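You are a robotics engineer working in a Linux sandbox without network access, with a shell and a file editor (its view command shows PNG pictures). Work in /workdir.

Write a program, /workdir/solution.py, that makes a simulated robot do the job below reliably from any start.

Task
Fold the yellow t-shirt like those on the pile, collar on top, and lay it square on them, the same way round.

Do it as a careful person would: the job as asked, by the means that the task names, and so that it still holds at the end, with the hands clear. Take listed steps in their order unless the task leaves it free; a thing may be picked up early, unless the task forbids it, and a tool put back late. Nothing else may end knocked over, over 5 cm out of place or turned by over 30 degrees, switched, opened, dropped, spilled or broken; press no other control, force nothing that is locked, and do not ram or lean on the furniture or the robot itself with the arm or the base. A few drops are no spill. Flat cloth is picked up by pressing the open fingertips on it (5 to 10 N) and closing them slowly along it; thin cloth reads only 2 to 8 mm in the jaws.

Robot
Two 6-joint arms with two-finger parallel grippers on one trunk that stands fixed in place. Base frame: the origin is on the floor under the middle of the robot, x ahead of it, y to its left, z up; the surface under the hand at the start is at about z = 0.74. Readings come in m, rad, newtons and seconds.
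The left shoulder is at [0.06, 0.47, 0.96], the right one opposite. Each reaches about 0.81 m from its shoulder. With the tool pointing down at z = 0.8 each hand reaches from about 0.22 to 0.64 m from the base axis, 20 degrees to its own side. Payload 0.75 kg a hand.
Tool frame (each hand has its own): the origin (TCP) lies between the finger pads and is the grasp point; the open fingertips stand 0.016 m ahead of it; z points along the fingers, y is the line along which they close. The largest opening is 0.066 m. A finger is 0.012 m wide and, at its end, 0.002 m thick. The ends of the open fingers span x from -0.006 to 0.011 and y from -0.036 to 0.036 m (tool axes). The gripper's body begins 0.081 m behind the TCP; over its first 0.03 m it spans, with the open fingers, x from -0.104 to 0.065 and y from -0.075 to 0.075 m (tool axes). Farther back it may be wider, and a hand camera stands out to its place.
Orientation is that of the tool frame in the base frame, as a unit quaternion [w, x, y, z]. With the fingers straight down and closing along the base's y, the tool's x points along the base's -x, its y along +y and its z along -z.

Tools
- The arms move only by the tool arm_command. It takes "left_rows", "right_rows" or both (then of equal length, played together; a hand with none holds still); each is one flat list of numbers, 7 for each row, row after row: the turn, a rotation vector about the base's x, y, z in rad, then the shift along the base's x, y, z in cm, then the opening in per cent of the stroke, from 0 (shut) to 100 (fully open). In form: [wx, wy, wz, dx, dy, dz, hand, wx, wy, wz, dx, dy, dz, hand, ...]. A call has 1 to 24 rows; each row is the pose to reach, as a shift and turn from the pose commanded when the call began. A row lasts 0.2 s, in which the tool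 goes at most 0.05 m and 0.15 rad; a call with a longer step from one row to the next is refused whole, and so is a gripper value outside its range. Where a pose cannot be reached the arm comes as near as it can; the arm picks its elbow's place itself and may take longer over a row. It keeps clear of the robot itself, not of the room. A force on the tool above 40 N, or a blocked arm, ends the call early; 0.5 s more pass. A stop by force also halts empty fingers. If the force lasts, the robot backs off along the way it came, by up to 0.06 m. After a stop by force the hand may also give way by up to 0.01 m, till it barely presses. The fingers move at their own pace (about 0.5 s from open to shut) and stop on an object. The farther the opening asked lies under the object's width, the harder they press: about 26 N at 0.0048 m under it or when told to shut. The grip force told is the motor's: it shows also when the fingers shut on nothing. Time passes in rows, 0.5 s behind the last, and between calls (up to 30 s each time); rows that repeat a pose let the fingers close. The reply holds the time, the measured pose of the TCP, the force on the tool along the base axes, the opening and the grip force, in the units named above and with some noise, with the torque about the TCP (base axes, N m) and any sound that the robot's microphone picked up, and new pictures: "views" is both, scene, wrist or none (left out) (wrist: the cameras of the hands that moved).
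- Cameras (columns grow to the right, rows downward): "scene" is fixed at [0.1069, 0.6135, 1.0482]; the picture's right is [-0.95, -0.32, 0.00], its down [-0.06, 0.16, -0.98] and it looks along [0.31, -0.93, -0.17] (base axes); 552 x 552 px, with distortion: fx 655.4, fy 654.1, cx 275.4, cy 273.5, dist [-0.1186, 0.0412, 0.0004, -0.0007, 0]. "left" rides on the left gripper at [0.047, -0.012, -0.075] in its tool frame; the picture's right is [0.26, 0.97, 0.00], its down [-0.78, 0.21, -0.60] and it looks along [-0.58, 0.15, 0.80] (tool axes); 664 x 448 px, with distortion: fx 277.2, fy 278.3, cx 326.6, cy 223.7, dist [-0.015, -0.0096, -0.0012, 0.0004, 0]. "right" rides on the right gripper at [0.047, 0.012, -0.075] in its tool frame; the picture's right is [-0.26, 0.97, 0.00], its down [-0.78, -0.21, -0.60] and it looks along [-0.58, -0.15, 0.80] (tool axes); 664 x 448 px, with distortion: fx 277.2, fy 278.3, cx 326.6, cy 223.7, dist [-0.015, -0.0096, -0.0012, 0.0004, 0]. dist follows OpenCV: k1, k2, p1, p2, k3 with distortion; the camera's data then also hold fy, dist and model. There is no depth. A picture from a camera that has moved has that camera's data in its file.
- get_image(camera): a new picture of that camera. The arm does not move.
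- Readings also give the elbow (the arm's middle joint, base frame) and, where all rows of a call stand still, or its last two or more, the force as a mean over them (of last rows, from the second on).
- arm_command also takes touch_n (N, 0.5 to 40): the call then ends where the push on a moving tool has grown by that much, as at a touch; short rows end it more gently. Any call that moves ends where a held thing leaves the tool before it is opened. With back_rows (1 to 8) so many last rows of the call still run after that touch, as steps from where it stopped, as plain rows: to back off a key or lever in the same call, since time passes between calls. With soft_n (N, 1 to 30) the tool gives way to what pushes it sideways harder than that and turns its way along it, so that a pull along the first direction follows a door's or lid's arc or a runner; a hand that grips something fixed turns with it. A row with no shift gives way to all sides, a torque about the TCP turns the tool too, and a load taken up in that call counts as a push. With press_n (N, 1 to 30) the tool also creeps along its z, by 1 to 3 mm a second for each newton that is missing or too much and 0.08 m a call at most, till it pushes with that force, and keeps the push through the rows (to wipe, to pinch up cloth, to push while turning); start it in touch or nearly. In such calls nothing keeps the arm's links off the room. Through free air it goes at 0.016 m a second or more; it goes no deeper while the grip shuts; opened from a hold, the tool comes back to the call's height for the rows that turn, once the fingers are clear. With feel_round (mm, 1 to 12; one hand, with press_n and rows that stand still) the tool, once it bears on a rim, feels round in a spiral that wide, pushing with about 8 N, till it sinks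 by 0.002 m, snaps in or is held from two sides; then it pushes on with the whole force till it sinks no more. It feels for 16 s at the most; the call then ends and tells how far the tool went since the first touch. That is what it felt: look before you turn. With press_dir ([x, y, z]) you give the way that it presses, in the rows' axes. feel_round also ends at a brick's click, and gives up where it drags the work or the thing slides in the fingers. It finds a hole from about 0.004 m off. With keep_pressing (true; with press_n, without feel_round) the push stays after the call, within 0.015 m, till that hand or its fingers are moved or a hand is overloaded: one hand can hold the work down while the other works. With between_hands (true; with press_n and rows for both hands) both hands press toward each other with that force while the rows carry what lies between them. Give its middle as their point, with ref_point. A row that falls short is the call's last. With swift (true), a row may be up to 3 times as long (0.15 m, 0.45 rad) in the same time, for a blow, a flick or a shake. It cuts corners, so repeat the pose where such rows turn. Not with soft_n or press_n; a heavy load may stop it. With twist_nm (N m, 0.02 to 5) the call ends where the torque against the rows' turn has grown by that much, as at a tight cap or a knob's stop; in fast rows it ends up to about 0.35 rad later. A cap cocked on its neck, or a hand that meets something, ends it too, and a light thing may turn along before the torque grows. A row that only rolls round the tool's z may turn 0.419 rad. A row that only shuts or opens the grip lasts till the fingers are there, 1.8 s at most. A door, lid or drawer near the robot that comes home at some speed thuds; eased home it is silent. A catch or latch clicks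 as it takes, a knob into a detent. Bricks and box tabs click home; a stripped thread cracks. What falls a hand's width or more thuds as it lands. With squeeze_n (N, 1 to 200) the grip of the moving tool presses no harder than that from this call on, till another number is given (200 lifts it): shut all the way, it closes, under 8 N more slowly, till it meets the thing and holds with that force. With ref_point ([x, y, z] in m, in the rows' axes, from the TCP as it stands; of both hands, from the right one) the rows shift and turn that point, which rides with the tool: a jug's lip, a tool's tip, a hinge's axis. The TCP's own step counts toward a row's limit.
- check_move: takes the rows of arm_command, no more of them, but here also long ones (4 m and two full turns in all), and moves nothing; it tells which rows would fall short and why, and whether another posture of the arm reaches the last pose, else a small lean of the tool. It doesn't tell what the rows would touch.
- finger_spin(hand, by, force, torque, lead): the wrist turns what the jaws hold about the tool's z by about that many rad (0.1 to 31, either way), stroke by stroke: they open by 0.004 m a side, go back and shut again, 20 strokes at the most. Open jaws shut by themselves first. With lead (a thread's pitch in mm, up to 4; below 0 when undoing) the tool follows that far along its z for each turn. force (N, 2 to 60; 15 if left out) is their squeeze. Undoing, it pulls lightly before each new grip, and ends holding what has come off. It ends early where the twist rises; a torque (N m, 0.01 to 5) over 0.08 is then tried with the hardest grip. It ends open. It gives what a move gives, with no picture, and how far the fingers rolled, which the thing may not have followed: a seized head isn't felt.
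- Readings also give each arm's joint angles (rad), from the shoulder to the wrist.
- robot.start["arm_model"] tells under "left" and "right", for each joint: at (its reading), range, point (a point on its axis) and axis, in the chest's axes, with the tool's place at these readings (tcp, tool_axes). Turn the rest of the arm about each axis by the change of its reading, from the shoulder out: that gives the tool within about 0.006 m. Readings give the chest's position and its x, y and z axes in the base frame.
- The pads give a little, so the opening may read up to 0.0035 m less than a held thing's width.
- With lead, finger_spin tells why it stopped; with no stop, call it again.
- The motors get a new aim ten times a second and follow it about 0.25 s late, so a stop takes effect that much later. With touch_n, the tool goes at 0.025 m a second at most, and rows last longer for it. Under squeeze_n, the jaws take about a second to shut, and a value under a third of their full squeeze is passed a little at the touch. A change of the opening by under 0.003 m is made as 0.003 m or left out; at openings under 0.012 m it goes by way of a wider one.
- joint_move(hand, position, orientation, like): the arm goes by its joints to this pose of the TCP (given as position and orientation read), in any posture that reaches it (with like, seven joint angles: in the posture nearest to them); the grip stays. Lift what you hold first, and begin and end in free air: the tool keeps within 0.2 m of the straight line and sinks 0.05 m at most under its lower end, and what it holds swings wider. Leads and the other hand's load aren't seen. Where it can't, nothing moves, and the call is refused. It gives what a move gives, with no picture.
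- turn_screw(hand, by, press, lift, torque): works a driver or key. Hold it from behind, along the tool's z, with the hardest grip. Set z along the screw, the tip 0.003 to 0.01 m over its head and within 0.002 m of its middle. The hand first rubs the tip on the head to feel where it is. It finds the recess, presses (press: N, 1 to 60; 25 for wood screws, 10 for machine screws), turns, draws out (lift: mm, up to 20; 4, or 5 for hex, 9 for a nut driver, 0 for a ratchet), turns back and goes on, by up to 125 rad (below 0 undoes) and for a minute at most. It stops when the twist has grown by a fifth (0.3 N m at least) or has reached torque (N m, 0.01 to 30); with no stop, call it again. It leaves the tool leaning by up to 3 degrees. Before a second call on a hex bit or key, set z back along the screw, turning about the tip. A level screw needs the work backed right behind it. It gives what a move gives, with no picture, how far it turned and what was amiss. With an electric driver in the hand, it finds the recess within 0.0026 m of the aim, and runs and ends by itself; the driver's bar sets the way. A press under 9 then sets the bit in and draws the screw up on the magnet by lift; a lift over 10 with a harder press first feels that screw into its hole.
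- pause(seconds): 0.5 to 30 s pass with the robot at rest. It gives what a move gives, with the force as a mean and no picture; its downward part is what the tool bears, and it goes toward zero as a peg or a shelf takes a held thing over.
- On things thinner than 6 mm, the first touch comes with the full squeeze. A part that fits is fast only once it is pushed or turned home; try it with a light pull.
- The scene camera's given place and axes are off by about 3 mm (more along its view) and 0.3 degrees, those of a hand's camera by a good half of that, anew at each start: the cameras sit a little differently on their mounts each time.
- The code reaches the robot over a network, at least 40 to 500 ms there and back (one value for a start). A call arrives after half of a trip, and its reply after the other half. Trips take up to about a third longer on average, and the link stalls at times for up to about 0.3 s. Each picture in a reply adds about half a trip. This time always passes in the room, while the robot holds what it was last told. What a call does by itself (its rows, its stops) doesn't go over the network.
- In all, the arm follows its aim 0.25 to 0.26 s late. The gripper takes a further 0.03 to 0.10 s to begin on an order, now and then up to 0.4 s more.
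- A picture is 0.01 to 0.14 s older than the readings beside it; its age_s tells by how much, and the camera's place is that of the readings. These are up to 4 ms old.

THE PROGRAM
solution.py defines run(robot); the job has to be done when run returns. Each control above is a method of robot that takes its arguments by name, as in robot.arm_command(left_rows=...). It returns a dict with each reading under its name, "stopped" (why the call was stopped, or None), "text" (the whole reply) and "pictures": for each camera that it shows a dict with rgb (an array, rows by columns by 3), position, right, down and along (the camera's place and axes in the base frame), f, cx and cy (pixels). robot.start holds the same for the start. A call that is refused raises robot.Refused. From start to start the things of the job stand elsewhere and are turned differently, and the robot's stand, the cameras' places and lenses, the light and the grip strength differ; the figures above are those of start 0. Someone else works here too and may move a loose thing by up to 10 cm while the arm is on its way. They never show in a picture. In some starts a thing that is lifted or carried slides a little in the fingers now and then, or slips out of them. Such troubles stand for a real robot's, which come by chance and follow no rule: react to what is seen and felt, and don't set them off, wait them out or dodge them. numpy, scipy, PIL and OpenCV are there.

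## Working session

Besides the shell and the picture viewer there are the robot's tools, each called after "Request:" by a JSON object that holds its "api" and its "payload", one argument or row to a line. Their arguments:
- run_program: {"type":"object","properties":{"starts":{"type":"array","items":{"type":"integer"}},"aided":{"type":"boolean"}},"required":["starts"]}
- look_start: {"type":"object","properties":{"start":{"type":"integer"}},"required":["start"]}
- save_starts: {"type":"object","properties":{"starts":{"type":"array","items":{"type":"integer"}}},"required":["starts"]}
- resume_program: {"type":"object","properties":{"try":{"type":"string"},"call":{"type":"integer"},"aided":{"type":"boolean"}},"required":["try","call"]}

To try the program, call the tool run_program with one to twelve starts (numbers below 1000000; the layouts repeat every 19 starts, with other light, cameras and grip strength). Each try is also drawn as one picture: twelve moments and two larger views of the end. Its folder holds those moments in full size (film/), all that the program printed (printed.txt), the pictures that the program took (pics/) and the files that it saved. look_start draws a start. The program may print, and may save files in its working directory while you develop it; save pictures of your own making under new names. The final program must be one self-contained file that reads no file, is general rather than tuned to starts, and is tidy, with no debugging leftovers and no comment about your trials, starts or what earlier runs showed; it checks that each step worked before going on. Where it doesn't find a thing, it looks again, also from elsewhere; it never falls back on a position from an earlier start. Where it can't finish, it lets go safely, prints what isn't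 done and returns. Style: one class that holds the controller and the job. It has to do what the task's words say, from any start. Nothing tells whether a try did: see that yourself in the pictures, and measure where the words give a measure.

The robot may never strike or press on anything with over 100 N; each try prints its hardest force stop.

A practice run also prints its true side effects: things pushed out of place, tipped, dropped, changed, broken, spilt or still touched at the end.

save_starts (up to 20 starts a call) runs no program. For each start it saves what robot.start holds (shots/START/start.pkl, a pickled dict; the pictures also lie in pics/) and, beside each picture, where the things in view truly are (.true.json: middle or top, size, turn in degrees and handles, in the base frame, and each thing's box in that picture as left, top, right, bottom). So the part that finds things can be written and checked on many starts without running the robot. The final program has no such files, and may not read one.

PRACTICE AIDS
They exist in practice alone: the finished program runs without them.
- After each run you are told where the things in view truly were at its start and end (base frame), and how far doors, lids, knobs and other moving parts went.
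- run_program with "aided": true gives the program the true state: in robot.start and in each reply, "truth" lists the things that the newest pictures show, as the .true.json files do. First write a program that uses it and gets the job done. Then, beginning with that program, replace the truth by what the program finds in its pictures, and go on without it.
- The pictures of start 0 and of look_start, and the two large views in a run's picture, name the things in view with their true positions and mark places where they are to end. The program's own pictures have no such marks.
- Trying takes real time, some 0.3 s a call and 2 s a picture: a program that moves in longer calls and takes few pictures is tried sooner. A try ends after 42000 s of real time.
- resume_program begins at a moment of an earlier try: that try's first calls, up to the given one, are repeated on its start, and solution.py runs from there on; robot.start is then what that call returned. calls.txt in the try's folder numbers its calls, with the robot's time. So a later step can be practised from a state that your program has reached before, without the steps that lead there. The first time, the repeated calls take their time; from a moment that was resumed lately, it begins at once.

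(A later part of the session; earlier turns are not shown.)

```bash
cd /workdir && cmp solution.py dev/core_043.py && echo same && wc -l solution.py && cat solution.py | sed -n 1,330p
```

```text
same
1076 solution.py
"""Folds the T-shirt that lies face down on the table and lays it on the pile of folded ones.

The hand cameras are first calibrated on the outline of the flat shirt. Both hands then fold in
the two sides and fold the shoulders down onto the hem, which brings the collar on top. The right
hand turns the packet the pile's way round, lifts it by its side and lays it on the pile.
"""
import re
from contextlib import suppress
from types import SimpleNamespace

import cv2
import numpy as np

HANDS = ("left", "right")
SIDE = {"left": 1, "right": -1}
OTHER = {"left": "right", "right": "left"}
UP = np.array([0.0, 0.0, 1.0])
STAY = (None, None, None)


def turn(vector):
    """Rotation matrix of a rotation vector."""
    return cv2.Rodrigues(np.asarray(vector, float))[0]


def turn_between(start, end):
    """Rotation vector that takes one orientation to another."""
    return cv2.Rodrigues(end @ start.T)[0].ravel()


def heading(degrees):
    """Unit vector in the table's plane."""
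    return np.array([np.cos(np.radians(degrees)), np.sin(np.radians(degrees))])


def bearing(vector):
    return np.degrees(np.arctan2(vector[1], vector[0]))


def wrap(degrees, period=360):
    return (degrees + period / 2) % period - period / 2


def tilt(lean, toward):
    """Rotation that leans downward fingers by so many degrees toward a bearing."""
    x, y = heading(toward)
    return turn(np.radians(lean) * np.array([y, -x, 0.0]))


def down(yaw):
    """Fingers straight down; at yaw 0 they close along y, at 90 along x."""
    return turn(np.radians(yaw) * UP) @ np.diag([-1.0, 1.0, -1.0])


def to_table(frame, points):
    """From a frame (x, y, bearing), with u along and v to the left, to the base frame."""
    c, s = heading(frame[2])
    return np.asarray(points, float) @ np.array([[c, s], [-s, c]]) + frame[:2]


def to_frame(frame, points):
    c, s = heading(frame[2])
    return (np.asarray(points, float) - frame[:2]) @ np.array([[c, -s], [s, c]])


def hull(points):
    return cv2.convexHull(points.astype(np.float32))[:, 0]


def extents(points, bearings):
    """How far the points reach toward each bearing."""
    return (points @ heading(bearings)).max(0)


class Trouble(Exception):
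    """A step has gone wrong."""


class ShirtFolder:
    # The robot, in m.
    WRIST = 0.2             # from the wrist to the TCP
    FOREARM = 0.299
    REACH = 0.58            # from the shoulder to the wrist, with the elbow still bent
    TIP = 0.016             # from the TCP to the fingertips
    STROKE = 0.066
    # The corners of a finger in the tool's axes, with y counted from its pad.
    FINGER = np.array([[x, y, z] for z, xs, ys in ((0.018, (-0.006, 0.013), (-0.003, 0.004)),
                                                   (-0.04, (-0.016, 0.024), (-0.002, 0.032)),
                                                   (-0.07, (-0.020, 0.028), (-0.002, 0.038)))
                       for x in xs for y in ys])
    # Poses from which the open fingers hide little: x, y, z, yaw, lean and its bearing.
    VIEWS = {"table": {"left": (0.259, 0.238, 1.2, -10, 41, -131), "right": (0.267, -0.3, 1.151, 11, 45, 130)},
             "near": {"left": (0.27, 0.2, 0.87, -40, 0, 0), "right": (0.27, -0.22, 0.87, 40, 0, 0)},
             "pile": {"left": (0.38, 0.2, 1.22, -12, 58, -117), "right": (0.36, -0.357, 1.23, -69, 52, 98)}}
    # The map of the table: its corner and cell size in m, and its cells along x and y.
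    MAP_CORNER, CELL, MAP_SHAPE = np.array([0.1, -0.75]), 0.001, (750, 1200)
    # Half a T-shirt of length 1, as a first guess: hem, armpit, cuff, cuff, shoulder, neck, nape.
    T_SHIRT = np.array([[0.0, 0.37], [0.6, 0.37], [0.56, 0.47], [0.77, 0.56], [0.88, 0.4], [1.0, 0.12], [0.97, 0.05]])
    HEM, CUFF_LOW, CUFF_HIGH, NECK = 0, 2, 3, 5
    TRIES = 3
    # How a view is shifted when a look from its own place has failed, in m.
    OFFSETS = ((0, 0), (-0.04, -0.04), (-0.04, 0.04))
    # Where things are to lie so that the hands reach them clear of the robot's body, in m.
    FLAT_PLACE = np.array([0.276, 0.0, 0.0])
    COLLAR_X = 0.612
    PACKET_X = 0.31
    # How far in from its edges the cloth is pinched, in m; pairs are along and across the shirt.
    CUFF_BITE = 0.032
    CORNER_BITE = (0.025, 0.02)
    SHOULDER_BITE = (0.027, 0.016)
    PACKET_BITES = (0.058, 0.065, 0.072)
    WIDE = (0.007, 0.008)   # how much too wide the side folds are aimed, at the hem and at the sleeve
    # How high each sleeve is carried, in flap widths, and how far toward the hem, which lays its shoulder down.
    SLEEVE_BOWS = {"right": (0.75, 0.0), "left": (0.88, 0.012)}
    TAUT = 0.006            # how far each hand draws its shoulder outward
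    ROLLS = (0.11, 0.15)    # how high the shoulders are carried over the strip, at first and if it slides along
    PUSH = 0.1              # how far the half-rolled strip is pushed away from the robot's body
    LAP = 0.016             # how far beyond the hem the shoulders are aimed
    ALONG = 0.019           # how far from its middle toward the collar the packet's side is pinched
    BOTH_HALVES = 0.0062    # the least that the jaws read when they hold all layers of a packet
    CREEP = 0.005           # how far a packet's upper half creeps over the lower one when it is drawn along
    # Where the shirt is patted down on the pile, from its middle, in m.
    PATS = ((0.015, -0.055), (-0.05, -0.055))

    def __init__(self, robot):
        self.robot = robot
        self.reading = dict(robot.start)
        self.table = 0.74
        self.arms = {hand: self.read_model(hand) for hand in HANDS}
        self.errors = {hand: np.zeros(12) for hand in HANDS}
        self.sent, self.aim = {}, {}
        for hand in HANDS:
            self.resync(hand)
            self.aim[hand] = (*self.sent[hand], 100.0)
        self.shape = self.frame = self.cloth = self.yellow = None
        self.pile = self.folded = self.fit = None
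        self.bites = list(self.PACKET_BITES)
        self.wary = True

    # ------------------------------------------------------------------ kinematics

    def read_model(self, hand):
        model = self.reading["arm_model"][hand]
        chest, axes = np.array(self.reading["chest position"]), np.array(self.reading["chest axes"])
        used = np.linalg.norm(model["axis"], axis=1) > 0.5
        spin = np.array(model["axis"])[used] @ axes
        return SimpleNamespace(used=used, at=np.array(model["at"])[used], range=np.array(model["range"])[used],
                               points=np.array(model["point"])[used] @ axes + chest,
                               axes=spin / np.linalg.norm(spin, axis=1, keepdims=True),
                               tcp=np.array(model["tcp"]) @ axes + chest,
                               tool=axes.T @ np.array(model["tool_axes"]).T)

    def joints(self, hand):
        return np.array(self.reading[hand + "_joint angles"])[self.arms[hand].used]

    def forward(self, hand, joints):
        """The TCP, the tool's axes and the Jacobian at these joint angles."""
        arm = self.arms[hand]
        rotation, shift, points, axes = np.eye(3), np.zeros(3), [], []
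        for point, axis, angle in zip(arm.points, arm.axes, joints - arm.at):
            points.append(rotation @ point + shift)
            axes.append(rotation @ axis)
            step = turn(axis * angle)
            shift = shift + rotation @ (point - step @ point)
            rotation = rotation @ step
        tcp = rotation @ arm.tcp + shift
        return tcp, rotation @ arm.tool, np.hstack([np.cross(axes, tcp - points), self.WRIST * np.array(axes)]).T

    def inverse(self, hand, position, rotation, joints):
        """The joint angles for a pose, from nearby ones."""
        for _ in range(8):
            tcp, tool, jacobian = self.forward(hand, joints)
            miss = np.r_[position - tcp, self.WRIST * turn_between(tool, rotation)]
            if np.linalg.norm(miss) < 0.001:
                break
            step = np.linalg.solve(jacobian.T @ jacobian + 4e-4 * np.eye(6), jacobian.T @ miss)
            joints = np.clip(joints + step, *self.arms[hand].range.T)
        return joints

    def tool_error(self, hand, joints, errors):
        """How the tool is shifted and turned by errors of the joints and of the arm's place."""
        tcp, tool, _ = self.forward(hand, joints)
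        true_tcp, true_tool, _ = self.forward(hand, joints + errors[:6])
        return true_tcp - tcp + errors[6:9], true_tool @ tool.T

    def read_pose(self, hand):
        w, *vector = self.reading[hand + "_orientation"]
        size = np.linalg.norm(vector)
        return np.array(self.reading[hand + "_position"]), turn(np.array(vector) * 2 * np.arctan2(size, w) / size)

    def true_pose(self, hand):
        position, rotation = self.read_pose(hand)
        shift, twist = self.tool_error(hand, self.joints(hand), self.errors[hand])
        return position + shift, twist @ rotation

    def reaches(self, hand, place, height, rotation):
        """Whether the elbow stays bent and the upper arm short of its lowest."""
        arm = self.arms[hand]
        elbow = turn(arm.axes[1] * (arm.range[1, 1] - 0.06 - arm.at[1])) @ (arm.points[2] - arm.points[1])
        wrist = self.above(place, height, rotation) - self.WRIST * rotation[:, 2] - arm.points[1]
        return (np.linalg.norm(wrist) < self.REACH and
                np.hypot(np.hypot(*wrist[:2]) - np.hypot(*elbow[:2]), wrist[2] - elbow[2]) < self.FOREARM)

    def pose(self, hand, place, height, rotation, opening):
        """A waypoint for the fingertips, the tool leaned away from the shoulder as far as the reach needs."""
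        outward = bearing(place - self.arms[hand].points[1][:2])
        for lean in range(60):
            leaned = tilt(lean, outward) @ rotation
            if self.reaches(hand, place, height, leaned):
                return self.above(place, height, leaned), leaned, opening
        raise Trouble(f"the {hand} hand can't reach {np.round(place, 2)}")

    def level(self, hand, place, yaw):
        """An orientation that reaches a place on the table with both fingertips at one height."""
        for lean in sorted(range(-45, 46), key=abs):
            if self.reaches(hand, place, 0.005, tilt(lean, yaw) @ down(yaw)):
                return tilt(lean, yaw) @ down(yaw)
        raise Trouble(f"the {hand} hand can't reach the cloth at {np.round(place, 2)}")

    def above(self, place, height, rotation):
        """The TCP's position when the fingertips stand so high over a place on the table."""
        return np.r_[place, self.table + height] - self.TIP * rotation[:, 2]

    # ------------------------------------------------------------------ motion

    def resync(self, hand):
        self.sent[hand] = self.read_pose(hand)

    def move(self, paths, step=0.045, rows=1, hold=0, **options):
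        """Takes the hands together through waypoints (position, orientation, opening; None keeps it)."""
        ways = {hand: [] for hand in paths}
        for waypoints in zip(*paths.values()):
            starts = [self.aim[hand] for hand in paths]
            ends = [[old if new is None else new for old, new in zip(*pair)] for pair in zip(starts, waypoints)]
            count = max(rows, *(int(np.ceil(max(np.linalg.norm(end[0] - start[0]) / step,
                                                np.linalg.norm(turn_between(start[1], end[1])) / 0.135)))
                                for start, end in zip(starts, ends)))
            for hand, start, end in zip(paths, starts, ends):
                for part in np.linspace(0, 1, count + 1)[1:]:
                    ways[hand].append((start[0] + part * (end[0] - start[0]),
                                       turn(part * turn_between(start[1], end[1])) @ start[1],
                                       start[2] + part * (end[2] - start[2])))
                self.aim[hand] = tuple(end)
        ways = {hand: way + way[-1:] * hold for hand, way in ways.items()}
        while all(ways.values()):
            batch = {hand: self.commands(hand, way[:24]) for hand, way in ways.items()}
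            last = len(next(iter(ways.values()))) <= 24
            self.aim.update({hand: way[:24][-1] for hand, way in ways.items()})
            short = self.send(batch, {k: v for k, v in options.items() if k != "views" or last})
            ways = {hand: way[short or 24:] for hand, way in ways.items()}

    def commands(self, hand, way):
        """The poses to command so that the tool truly takes this way, in steps the arm accepts."""
        joints, (last_position, last_rotation), result = self.joints(hand), self.sent[hand], []
        for position, rotation, opening in way:
            joints = self.inverse(hand, position, rotation, joints)
            shift, twist = self.tool_error(hand, joints, -self.errors[hand])
            change, swing = position + shift - last_position, turn_between(last_rotation, twist @ rotation)
            last_position = last_position + change * min(1, 0.049 / max(np.linalg.norm(change), 1e-9))
            last_rotation = turn(swing * min(1, 0.148 / max(np.linalg.norm(swing), 1e-9))) @ last_rotation
            result.append((last_position, last_rotation, opening))
        return result

    def send(self, batch, options):
        rows = {hand + "_rows": [float(number) for position, rotation, opening in way for number in
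                                 (*turn_between(self.sent[hand][1], rotation), *(100 * (position - self.sent[hand][0])),
                                  np.clip(opening, 0, 100))]
                for hand, way in batch.items()}
        reply = self.robot.arm_command(**rows, **options)
        self.reading.update(reply)
        short = re.search(r"out of reach.*?row (\d+)", reply["text"])
        for hand, way in batch.items():
            self.sent[hand] = way[-1][:2]
            if reply["stopped"] or short:
                self.resync(hand)
                self.aim[hand] = (*self.true_pose(hand), way[int(short[1]) - 1 if short else -1][2])
            elif "press_n" in options:
                sunk = (self.read_pose(hand)[0][2] - 0.005 - self.sent[hand][0][2]) * UP
                self.sent[hand] = (self.sent[hand][0] + sunk, self.sent[hand][1])
                self.aim[hand] = (self.aim[hand][0] + sunk, *self.aim[hand][1:])
        if reply["stopped"]:
            raise Trouble(f"a move was cut short: {reply['stopped']}")
        return int(short[1]) if short else 0

    def tips(self, hand):
        """The place on the table under the fingertips."""
        position, rotation = self.true_pose(hand)
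        return (position + self.TIP * rotation[:, 2])[:2]

    def settle(self, paths, **options):
        """Like move, but first takes up what the soft joints have left the tools short of."""
        for hand in paths:
            self.resync(hand)
        self.move(paths, **options)

    def view_pose(self, name, hand, offset=(0, 0)):
        x, y, z, yaw, lean, toward = self.VIEWS[name][hand]
        return np.array([x + offset[0], y + offset[1], z]), tilt(lean, toward) @ down(yaw), 100

    # ------------------------------------------------------------------ seeing

    def take(self, hand):
        """The hand's newest picture, with where it shows yellow and where the fingers leave it free."""
        picture = self.reading["pictures"][hand]
        lens = np.array([[picture["f"], 0, picture["cx"]], [0, picture["fy"], picture["cy"]], [0, 0, 1]])
        rgb = cv2.undistort(picture["rgb"], lens, np.array(picture["dist"], float)).astype(np.float32)
        _, green, blue = cv2.split(cv2.GaussianBlur(rgb, (0, 0), 0.8))
        yellow = np.clip((green - blue) / np.minimum(green + blue + 10, 280) / 0.44, 0, 1) * (green > 18)
        view = SimpleNamespace(hand=hand, joints=self.joints(hand), lens=lens, grey=green, yellow=yellow,
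                               position=np.array(picture["position"]),
                               axes=np.array([picture[axis] for axis in ("right", "down", "along")]))
        view.tcp, view.tool = self.read_pose(hand)
        view.free = np.zeros(green.shape, np.uint8)
        view.free[6:-6, 6:-6] = 1
        for side in (1, -1):
            finger = (self.FINGER + [0, self.reading[hand + "_grip_width"] / 2, 0]) * [1, side, 1]
            seen = (finger @ view.tool.T + view.tcp - view.position) @ view.axes.T
            pixels = seen[:, :2] / np.maximum(seen[:, 2:], 0.003) * lens.diagonal()[:2] + lens[:2, 2]
            cv2.fillConvexPoly(view.free, cv2.convexHull(pixels.astype(np.int32)), 0)
        return view

    def look(self, name, offset=(0, 0)):
        self.move({hand: [self.view_pose(name, hand, offset)] for hand in HANDS}, hold=2, views="wrist")
        return [self.take(hand) for hand in HANDS]

    def camera(self, view, errors=None):
        """Where the camera truly stood, and its axes as rows."""
        errors = self.errors[view.hand] if errors is None else errors
        shift, twist = self.tool_error(view.hand, view.joints, errors)
        return view.tcp + shift + twist @ (view.position - view.tcp + view.tool @ errors[9:]), view.axes @ twist.T
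```

```bash
cd /workdir && ls && ls -d */043* 2>/dev/null | head -20; cat dev/judge.py
```

```text
__pycache__
dev
pics
runs
shots
solution.py
start0
runs/043_start162
runs/043_start163
runs/043_start164
runs/043_start165
runs/043_start166
runs/043_start167
runs/043_start168
runs/043_start169
runs/043_start170
runs/043_start171
runs/043_start172
runs/043_start173
"""plain runs: the right camera's last picture in the pile's frame (found in its earlier picture from the same pose), box and +-25 mm"""
import sys,json,os; sys.path.insert(0,'/workdir/dev')
from cal_view import *
from base import PILES
S=1100
def load(p): c=json.load(open(p[:-3]+'json')); c['rgb']=cv2.imread(p); return c
def grid(half=(.15,.13)): return np.stack(np.meshgrid(np.linspace(half[0],-half[0],int(2*half[0]*S)),np.linspace(half[1],-half[1],int(2*half[1]*S)),indexing='ij'),-1)
def top(c,F,h,G=None):
    G=grid() if G is None else G; uv=proj(c,np.dstack([to_table(F,G),np.full(G.shape[:2],h)])).astype(np.float32); return cv2.remap(c['rgb'],uv[...,0],uv[...,1],cv2.INTER_CUBIC)
def mask(im):
    b,g,_=cv2.split(cv2.GaussianBlur(im.astype(np.float32),(0,0),1.5)); m=(((g-b)/np.minimum(g+b+10,280)>.22)&(g>18)).astype(np.uint8)
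    cs=cv2.findContours(cv2.morphologyEx(m,cv2.MORPH_OPEN,np.ones((7,7))),cv2.RETR_EXTERNAL,cv2.CHAIN_APPROX_NONE)[0]
    mid=np.array(m.shape[::-1])/2; return min([c for c in cs if cv2.contourArea(c)>9000],key=lambda c:np.linalg.norm(c[:,0].mean(0)-mid))
def right(r): return [load(p) for p in sorted(glob.glob(r+'/pics/*_right.png'))]
def fix(r):
    """turns the camera so that the pile, in its first picture from the pile view, lies where it truly does"""
    P=np.array(PILES[int(r.split('start')[1])%19],float); cs=right(r); last=cs[-1]; same=[c for c in cs if np.linalg.norm(np.subtract(c['position'],last['position']))<.03]
    first=same[0]; G=grid((.2,.19)); R=np.eye(3)
    def turned(c): return {**c,**{k:R@np.array(c[k]) for k in('right','down','along')}}
    for _ in range(3):
        o=cv2.convexHull(mask(top(turned(first),P,.775,G)))[:,0]; pts=G[o[:,1],o[:,0]]; (cu,cv),_,a=cv2.minAreaRect(pts.astype(np.float32)*1000)
        ray=lambda p:(lambda d:d/np.linalg.norm(d))(np.r_[p,.775]-first['position'])
        a0,a1=ray(to_table(P,np.array([cu,cv])/1000)),ray(P[:2]); R=turn(np.cross(a0,a1))@R; R=turn(a1*np.radians(wrap(a,90))*.9)@R
    return P,[turned(c) for c in same]
def draw(im,name,box=True):
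    im=np.clip(im*min(2.2,235/max(np.percentile(im[...,2],97),1)),0,255).astype(np.uint8).copy(); px=lambda u,v:(int((.13-v)*S),int((.15-u)*S))
    for m,col in((0,(255,255,255)),(.025,(0,0,255)),(-.025,(0,0,255)))*box: cv2.rectangle(im,px(.1145+m,.0945+m),px(-.1145-m,-.0945-m),col,1)
    cv2.putText(im,name,(3,12),0,0.42,(255,255,255),1); return im
def sheet(tiles,n):
    while len(tiles)%n: tiles.append(np.zeros_like(tiles[0]))
    cv2.imwrite('/workdir/dev/s.png',np.vstack([np.hstack(tiles[i:i+n]) for i in range(0,len(tiles),n)]))
if __name__=='__main__':
    tiles=[]
    for r in runs(sys.argv[1]):
        P,cs=fix(r); n=r.split('start')[1]; G=grid((.2,.19)); out=[]
        for c,h in((cs[0],.775),(cs[-1],.797)):
            o=mask(top(c,P,h,G))[:,0]; p=G[o[:,1],o[:,0]]*1000; out.append('u %4.0f..%3.0f v %4.0f..%3.0f size %3.0f x %3.0f'%(p[:,0].min(),p[:,0].max(),p[:,1].min(),p[:,1].max(),*np.ptp(p,axis=0)))
        print(n,'pile',out[0],'| end',out[1]); tiles.append(draw(top(cs[-1],P,.797),n))
    sheet(tiles,4)
```

```bash
cd /workdir && sed -n 330,700p solution.py
```

```text
        return view.tcp + shift + twist @ (view.position - view.tcp + view.tool @ errors[9:]), view.axes @ twist.T

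    def from_above(self, view, image, height):
        """A picture redrawn on the map of the table as if all in it lay at this height."""
        position, axes = self.camera(view)
        corner = np.r_[self.MAP_CORNER, self.table + height] - position
        warp = view.lens @ axes @ np.array([[0, self.CELL, corner[0]], [self.CELL, 0, corner[1]], [0, 0, corner[2]]])
        flat = cv2.warpPerspective(image.astype(np.float32), warp, self.MAP_SHAPE[::-1],
                                   flags=cv2.INTER_LINEAR | cv2.WARP_INVERSE_MAP)
        rows, columns = np.ogrid[:self.MAP_SHAPE[0], :self.MAP_SHAPE[1]]
        return flat * (warp[2, 0] * columns + warp[2, 1] * rows + warp[2, 2] > 0.02)

    def cloth_map(self, views, height):
        """The cells that all the views that see them show yellow, and the cells that are seen at all."""
        cloth, seen = np.ones(self.MAP_SHAPE, bool), np.zeros(self.MAP_SHAPE, bool)
        for view in views:
            free = self.from_above(view, view.free, height) > 0.99
            cloth &= (self.from_above(view, view.yellow, height) > 0.5) | ~free
            seen |= free
        return cloth & seen, seen

    def patches(self, cloth):
        """The outlines of the larger pieces in a map, in m, the largest first."""
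        cloth = cv2.morphologyEx(cloth.astype(np.uint8), cv2.MORPH_OPEN, np.ones((9, 9), np.uint8))
        outlines = cv2.findContours(cloth, cv2.RETR_EXTERNAL, cv2.CHAIN_APPROX_NONE)[0]
        return [outline[:, 0, ::-1] * self.CELL + self.MAP_CORNER
                for outline in sorted(outlines, key=cv2.contourArea, reverse=True)
                if cv2.contourArea(outline) * self.CELL ** 2 > 0.008]

    def filled(self, outline):
        area = np.zeros(self.MAP_SHAPE, np.uint8)
        cv2.fillPoly(area, [np.round((outline - self.MAP_CORNER) / self.CELL).astype(np.int32)[:, ::-1]], 1)
        return area > 0

    def edge_rays(self, view):
        """Rays, in the camera's axes, to points on the rim of the yellow and to points just outside them."""
        outlines = cv2.findContours((view.yellow > 0.5).astype(np.uint8), cv2.RETR_EXTERNAL, cv2.CHAIN_APPROX_NONE)[0]
        pixels = np.vstack([np.zeros((0, 2), int)] + [o[::6, 0] for o in outlines if cv2.contourArea(o) > 600])
        pixels = pixels[view.free[pixels[:, 1], pixels[:, 0]] > 0]
        at = (pixels[:, 1], pixels[:, 0])
        inward = np.c_[np.gradient(view.yellow, axis=1)[at], np.gradient(view.yellow, axis=0)[at]]
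        steepness = np.linalg.norm(inward, axis=1, keepdims=True) + 1e-6
        pixels = pixels + inward / steepness * np.clip((0.5 - view.yellow[at][:, None]) / steepness, -1, 1)
        return [np.c_[some, np.ones(len(some))] @ np.linalg.inv(view.lens).T
                for some in (pixels, pixels - inward / steepness)]

    @staticmethod
    def outline(shape):
        return np.vstack([shape, shape[::-1] * [1, -1]])

    def off_outline(self, camera, rays, table, frame, shape):
        """How far, in pixels, each ray meets the table from the shirt's outline, and where in its frame."""
        position, axes = camera
        rays = rays @ axes
        slope = np.maximum(-rays[:, 2], 0.05)
        depth = (position[2] - table) / slope
        points = to_frame(frame, position[:2] + depth[:, None] * rays[:, :2])
        corners = self.outline(shape)
        edges = np.roll(corners, -1, 0) - corners
        offsets = points[:, None] - corners
        offsets -= np.clip((offsets * edges).sum(2) / (edges ** 2).sum(1), 0, 1)[..., None] * edges
        nearest = (offsets ** 2).sum(2).argmin(1)
        offsets, edges = offsets[np.arange(len(points)), nearest], edges[nearest]
        outside = np.sign(edges[:, 0] * offsets[:, 1] - edges[:, 1] * offsets[:, 0])
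        return outside * np.linalg.norm(offsets, axis=1) / depth * 277 * slope / np.linalg.norm(rays, axis=1), points

    @staticmethod
    def robust_fit(misses, usable, prior, size, scales):
        """Gauss-Newton on unknowns of about unit size; misses well beyond the shrinking scale have no pull."""
        values = np.zeros(size)
        for scale in scales:
            now = misses(values)
            pull = usable(values) / (1 + (now / scale) ** 2) / max(scale / 2, 1.5)
            weights = np.r_[pull, np.ones(len(prior(values)))]
            now = np.r_[now, prior(values)]
            slopes = np.array([np.r_[misses(values + step), prior(values + step)] - now
                               for step in 1e-4 * np.eye(size)]).T / 1e-4
            values = values - np.linalg.lstsq(slopes * weights[:, None], now * weights, rcond=None)[0]
        return values

    def centred(self, shape, middle, angle):
        """The frame of a flat shirt with this middle and bearing; its origin lies on the hem."""
        moments = cv2.moments(self.outline(shape).astype(np.float32))
        return np.r_[middle - heading(angle) * moments["m10"] / moments["m00"], angle]

    def rough_frame(self, views, shape=None):
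        """Lays a T-shirt over the largest yellow piece. Gives its frame, its shape and how well it covers."""
        pieces = self.patches(self.cloth_map(views, 0.002)[0])
        if not pieces:
            return None, shape, 0.0
        cloth = self.filled(pieces[0])
        middle = np.argwhere(cloth).mean(0) * self.CELL + self.MAP_CORNER
        if shape is None:
            unit = cv2.contourArea(self.outline(self.T_SHIRT).astype(np.float32))
            shape = self.T_SHIRT * np.sqrt(cloth.sum() / unit) * self.CELL
        frames = [self.centred(shape, middle, angle) for angle in range(-180, 180, 6)]
        covers = [(area & cloth).sum() / (area | cloth).sum()
                  for area in (self.filled(to_table(frame, self.outline(shape))) for frame in frames)]
        return frames[int(np.argmax(covers))], shape, max(covers)

    def calibrate(self, views, frame, shape):
        """Finds the arms' errors, the table's height and the shirt's outline on which all the views agree."""
        rays = [self.edge_rays(view) for view in views]
        arm = [0.04, 0.02, 0.02, 0.08, 0.04, 0.05] + [0.006] * 3 + [0.002] * 3
        spread = np.r_[arm, arm, 0.004, 0.1, 0.1, 20, 0.3, 0, np.full(13, 0.01), np.full(3 * len(views), 0.004)]
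        guess = np.r_[np.zeros(24), self.table, frame, 1, np.zeros(14 + 3 * len(views))]
        working = [(hand, self.inverse(hand, np.array([x, y * SIDE[hand], 0.85]), down(0), self.arms[hand].at))
                   for hand in HANDS for x, y in ((0.3, 0.05), (0.5, 0.2), (0.3, 0.35))]

        def unpack(values):
            values = guess + values * spread
            return (dict(zip(HANDS, values[:24].reshape(2, 12))), values[24], values[25:28],
                    shape * values[28] + values[29:43].reshape(-1, 2), values[43:].reshape(-1, 3))

        def misses(values, outside=0):
            errors, *layout, play = unpack(values)
            cameras = [self.camera(view, errors[view.hand]) for view in views]
            return np.concatenate([self.off_outline((position, axes @ turn(slack)), some[outside], *layout)[0]
                                   for (position, axes), slack, some in zip(cameras, play, rays)])

        def usable(values):
            return misses(values, 1) - misses(values) > 0.4

        def prior(values):
            """The errors turn the tools by degrees, but shift them by millimetres only."""
            errors = unpack(values)[0]
            return np.r_[values, np.ravel([self.tool_error(hand, q, errors[hand])[0] for hand, q in working]) / 0.005]

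        values = self.robust_fit(misses, usable, prior, len(guess), (30, 25, 20, 15, 10, 8, 6, 4, 3, 2, 2))
        self.errors, self.table, self.frame, self.shape, _ = unpack(values)
        off = np.abs(misses(values))[usable(values)]
        return np.sum(off < 2) / max(np.sum(off < 15), 1)

    def fit_frame(self, views, frame, side=0):
        """Fits the flat outline, or only one side of it, to the views. Gives the frame and the share that fits."""
        sights = [(self.camera(view), self.edge_rays(view)) for view in views]
        spread = np.array([0.03, 0.03, 5])

        def found(values, outside=0):
            each = [self.off_outline(camera, rays[outside], self.table, frame + values * spread, self.shape)
                    for camera, rays in sights]
            return [np.concatenate(part) for part in zip(*each)]

        def usable(values):
            off, points = found(values)
            return (found(values, 1)[0] - off > 0.4) & (points[:, 1] * side >= -0.03)

        values = self.robust_fit(lambda v: found(v)[0], usable, lambda v: v, 3, (15, 10, 8, 6, 4, 3, 2, 2))
        off = np.abs(found(values)[0])[usable(values)]
        return frame + values * spread, np.sum(off < 2.5) / max(np.sum(off < 15), 30)

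    def cells(self, area):
        return np.argwhere(area) * self.CELL + self.MAP_CORNER

    def cloth_points(self):
        return to_frame(self.frame, self.cells(self.cloth))

    def survey(self, packet=False):
        """Looks at the shirt from above and keeps the map of where it lies; a packet's print counts as cloth."""
        for offset in self.OFFSETS:
            views = self.look("pile" if packet else "table", offset)
            self.yellow = self.cloth_map(views, 0.011 if packet else 0.004)[0]
            pieces = [self.filled(hull(outline) if packet else outline) for outline in self.patches(self.yellow)]
            shares = [(piece & self.cloth).sum() for piece in pieces]
            if any(shares):
                self.cloth = pieces[int(np.argmax(shares))]
                return views
        raise Trouble("the shirt isn't to be seen on the table")

    @staticmethod
    def span(points, axis, at):
        """The ends of a cut through the points where one coordinate has this value."""
        cut = points[np.abs(points[:, axis] - at) < 0.008, 1 - axis]
        if len(cut) < 50:
            raise Trouble("the shirt hasn't the shape that it should have by now")
        return np.percentile(cut, [0.2, 99.8])

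    def measure(self, area, roughly):
        """An oblong area's frame, in its middle and with about this bearing, and its size."""
        cells = self.cells(area)
        middle, _, angle = cv2.minAreaRect(cells.astype(np.float32) * 1000)
        frame = np.r_[np.array(middle) / 1000, roughly + wrap(angle - roughly, 90)]
        points = to_frame(frame, cells)
        stations = np.linspace(-0.33, 0.28, 7) * np.ptp(points[:, 0])
        sides = np.array([self.span(points, 0, u) for u in stations])
        slope, offset = np.polyfit(stations, sides.mean(1), 1)
        ends = np.median([self.span(points, 1, offset + v) for v in np.linspace(-0.04, 0.04, 5)], axis=0)
        frame = np.r_[to_table(frame, [ends.mean(), offset]), wrap(frame[2] + np.degrees(np.arctan(slope)))]
        return SimpleNamespace(frame=frame, length=ends[1] - ends[0], width=np.median(sides[:, 1] - sides[:, 0]),
                               outline=to_frame(frame, hull(cells)), area=area)

    def still_there(self, view, height):
        """Whether the cloth round the fingers lies as the last survey saw it."""
        cloth, seen = self.cloth_map([view], height)
        disc = self.filled(view.tcp[:2] + 0.1 * heading(np.arange(0, 360, 15)).T)
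        near = disc & seen & ~self.widened(self.pile.area, 0.05)
        wrong = (cloth & ~self.widened(self.yellow, 0.02)) | (~cloth & ~self.widened(~self.yellow, 0.02))
        return (wrong & near).sum() * self.CELL ** 2 < 0.0008

    def widened(self, area, margin):
        return cv2.distanceTransform((~area).astype(np.uint8), cv2.DIST_L2, 3) * self.CELL <= margin

    def pile_area(self, view, height):
        """Where the view shows the whole of a second piece of cloth, with any print on it."""
        cloth, seen = self.cloth_map([view], height)
        for outline in self.patches(cloth & ~self.widened(self.cloth, 0.01)):
            area = self.filled(hull(outline))
            if 0.02 < area.sum() * self.CELL ** 2 < 0.1 and seen[self.widened(area, 0.004)].all():
                return area
        return None

    def pile_height(self, views, area):
        """The height at which the views show the same pattern on the pile's top."""
        top = ~self.widened(~area, 0.015)
        heights, likeness = np.arange(0.008, 0.12, 0.003), []
        for height in heights:
            common = top & np.all([self.from_above(view, view.free, height) > 0.99 for view in views], axis=0)
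            greys = [cv2.GaussianBlur(self.from_above(view, view.grey, height), (0, 0), 2)[common] for view in views]
            likeness.append(np.corrcoef(greys)[0, 1] if common.sum() > top.sum() / 3 else 0)
        return heights[np.argmax(likeness)] if max(likeness) > 0.5 else None

    def find_pile(self, views):
        """Measures the pile. Its frame points to the collars, at the end that lies away from the chest print."""
        for offset in self.OFFSETS:
            views = self.look("pile", offset) if any(offset) else views
            area = self.pile_area(views[1], 0.03)
            height = None if area is None else self.pile.height if self.pile else self.pile_height(views, area)
            area = self.pile_area(views[1], height - 0.008) if height else None
            if area is None:
                continue
            printed = ~self.widened(~area, 0.012) & ~self.cloth_map(views[1:], height)[0]
            if printed.sum() * self.CELL ** 2 > 0.001:
                self.pile = self.measure(area, bearing(self.cells(area).mean(0) - self.cells(printed).mean(0)))
                self.pile.height, self.pile.view = height, views[1]
                return
        raise Trouble("the pile isn't to be seen")

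    def pattern(self, view, frame, height):
        """The light and dark on the top of a folded shirt."""
        grey = cv2.GaussianBlur(self.from_above(view, view.grey, height), (0, 0), 6)
        grid = np.mgrid[-0.09:0.091:0.01, -0.05:0.051:0.01].reshape(2, -1).T
        return grey[tuple(np.round((to_table(frame, grid) - self.MAP_CORNER) / self.CELL).astype(int).T)]

    def place_on_pile(self, view):
        """The packet's frame in the pile's, from where it makes the pile's outline larger."""
        def outline(some_view):
            cloth = self.cloth_map([some_view], self.pile.height + 0.012)[0]
            pieces = [to_frame(self.pile.frame, hull(piece)) for piece in self.patches(cloth)]
            if not pieces:
                raise Trouble("the pile isn't to be seen")
            return min(pieces, key=lambda piece: np.linalg.norm(piece.mean(0)))

        bearings = np.arange(0, 360, 7.5)
        before, now = extents(outline(self.pile.view), bearings), extents(outline(view), bearings)
        shifts, turns = np.mgrid[-0.06:0.061:0.002, -0.06:0.151:0.002].reshape(2, -1).T, np.arange(-25, 26)
        packets = [extents(self.folded.outline, bearings - by) for by in turns]
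        beyond = np.array([now - np.maximum(before, packet + shifts @ heading(bearings)) for packet in packets])
        cost = (beyond ** 2).mean(2) + 0.01 * ((shifts ** 2).sum(1) + (0.002 * turns[:, None]) ** 2)
        by, shift = np.unravel_index(cost.argmin(), cost.shape)
        if beyond[by, shift].max() > 0.022 or abs(turns[by]) == turns.max():
            raise Trouble("the shirt has come apart on the pile")
        return np.r_[shifts[shift], turns[by]]

    # ------------------------------------------------------------------ handling cloth

    def hover(self, paths, thickness):
        """Takes the hands to just over the cloth and makes sure that nobody has moved it."""
        self.move(paths, hold=1, **({"views": "wrist"} if self.wary else {}))
        if self.wary and not all(self.still_there(self.take(hand), thickness / 2) for hand in paths):
            before = self.cells(self.cloth).mean(0)
            self.withdraw()
            self.survey(packet=thickness > 0.015)
            self.frame = self.frame + np.r_[self.cells(self.cloth).mean(0) - before, 0]
            raise Trouble("the shirt seems to have been moved")

    def press(self, paths, force, **options):
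        self.move(paths, press_n=force, press_dir=[0, 0, -1], **options)

    @staticmethod
    def grip(anchor, outward, rotation, opening, spare=0.0, scoop=0.0):
        """A pinch: one finger rests at the anchor, the other comes from this bearing, both go so far beyond.

        As it shuts, the tool leans by the scoop's degrees, which keeps the sliding fingertip on the table."""
        return SimpleNamespace(anchor=anchor, outward=outward, rotation=rotation, opening=opening, spare=spare,
                               scoop=scoop)

    def pinch(self, grips, thickness, force=7):
        """Pinches up the cloth's edge: one finger rests on the cloth and the other slides in from the table."""
        def half_gap(grip):
            """From the resting fingertip to the middle between the open ones."""
            axis = grip.rotation[:, 1]
            return axis * np.sign(axis[:2] @ heading(grip.outward)) * grip.opening / 200 * self.STROKE

        def over(grip, height):
            reach = half_gap(grip)
            position = self.above(grip.anchor + reach[:2], height + abs(reach[2]), grip.rotation)
            return position, grip.rotation, grip.opening

        def shut(hand, grip):
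            """The lower fingertip keeps its height."""
            reach, leaned = half_gap(grip), tilt(-grip.scoop, grip.outward) @ grip.rotation
            shift = np.r_[reach[:2] + grip.spare * heading(grip.outward), abs(reach[2])]
            return self.aim[hand][0] - shift + self.TIP * (grip.rotation - leaned)[:, 2], leaned, 0

        self.hover({hand: [over(grip, 0.06)] for hand, grip in grips.items()}, thickness)
        for _ in range(self.TRIES):
            self.settle({hand: [over(grip, 0.013)] for hand, grip in grips.items()}, step=0.025)
            self.press({hand: [STAY] for hand in grips}, force, rows=6)
            self.press({hand: [shut(hand, grip)] for hand, grip in grips.items()}, force, rows=7, hold=1)
            grips = {hand: grip for hand, grip in grips.items() if not self.holds(hand)}
            if not grips:
                return
            for grip in grips.values():
                wider = min(0.007, (1 - grip.opening / 100) * self.STROKE)
                grip.anchor = grip.anchor - wider * heading(grip.outward)
                grip.opening, grip.spare = grip.opening + 100 * wider / self.STROKE, grip.spare + 0.007 - wider
            self.move({hand: [(self.aim[hand][0] + 0.02 * UP, None, grip.opening), over(grip, 0.045)]
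                       for hand, grip in grips.items()}, rows=2)
        raise Trouble("the fingers get no hold of the cloth")

    def holds(self, hand, least=0.0008):
        return self.reading[hand + "_grip_width"] > least

    def carry(self, paths, **options):
        self.move(paths, **options)
        if not all(self.holds(hand) for hand in paths):
            raise Trouble("the cloth has slipped out of the fingers")

    def let_go(self, ways):
        """Takes the hands from where they are along steps: a shift in the shirt's frame, a rise, an opening."""
        paths = {}
        for hand, way in ways.items():
            position, rotation, _ = self.aim[hand]
            tips = position + self.TIP * rotation[:, 2]
            frame, height = np.r_[tips[:2], self.frame[2]], tips[2] - self.table
            paths[hand] = [self.pose(hand, to_table(frame, (u, v)), height + rise, rotation, opening)
                           for u, v, rise, opening in way]
        self.move(paths, step=0.03)

    def withdraw(self):
        """Puts down whatever the hands hold, opens them and lifts them clear."""
        for hand in HANDS:
            position, rotation = self.true_pose(hand)
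            self.aim[hand] = (position, rotation, self.aim[hand][2])
            if self.aim[hand][2] == 0 and self.holds(hand):
                floor = self.pile.height if cv2.pointPolygonTest(
                    hull(self.cells(self.widened(self.pile.area, 0.05))), self.tips(hand).tolist(), False) > 0 else 0
                self.settle({hand: [(np.r_[position[:2], min(position[2], self.table + floor + 0.06)], None, None)]})
        self.settle({hand: [(None, None, 60)] for hand in HANDS}, rows=3)
        self.move({hand: [(np.r_[self.aim[hand][0][:2], max(self.aim[hand][0][2], self.table + 0.15)], None, None)]
                   for hand in HANDS})

    def shove(self, way, yaw, height):
        """Slides the cloth with the right hand's open fingertips. way: places, and the turn made by then."""
        hand = "right"

        def at(place, by, level):
            rotation = self.level(hand, place, yaw + by)
            return self.above(place, level, rotation), rotation, 100

        approach = self.pose(hand, way[0][0] - [0, 0.04], 0.22, down(yaw / 2), 100)
        self.hover({hand: [approach, at(*way[0], height + 0.06)]}, 2 * height)
        self.settle({hand: [at(*way[0], height + 0.007)]}, step=0.025)
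        self.press({hand: [STAY]}, 3, rows=4)
        low = self.aim[hand][0][2] + self.TIP * self.aim[hand][1][2, 2] - self.table
        self.press({hand: [at(place, by, low) for place, by in way[1:]]}, 3, step=0.03, rows=2, hold=1)
        place, by = way[-1]
        away = self.pose(hand, place - [0.02, 0.03], 0.2, down((yaw + by) / 2), 100)
        self.settle({hand: [at(place, by, height + 0.06), away]})

    # ------------------------------------------------------------------ the job
```

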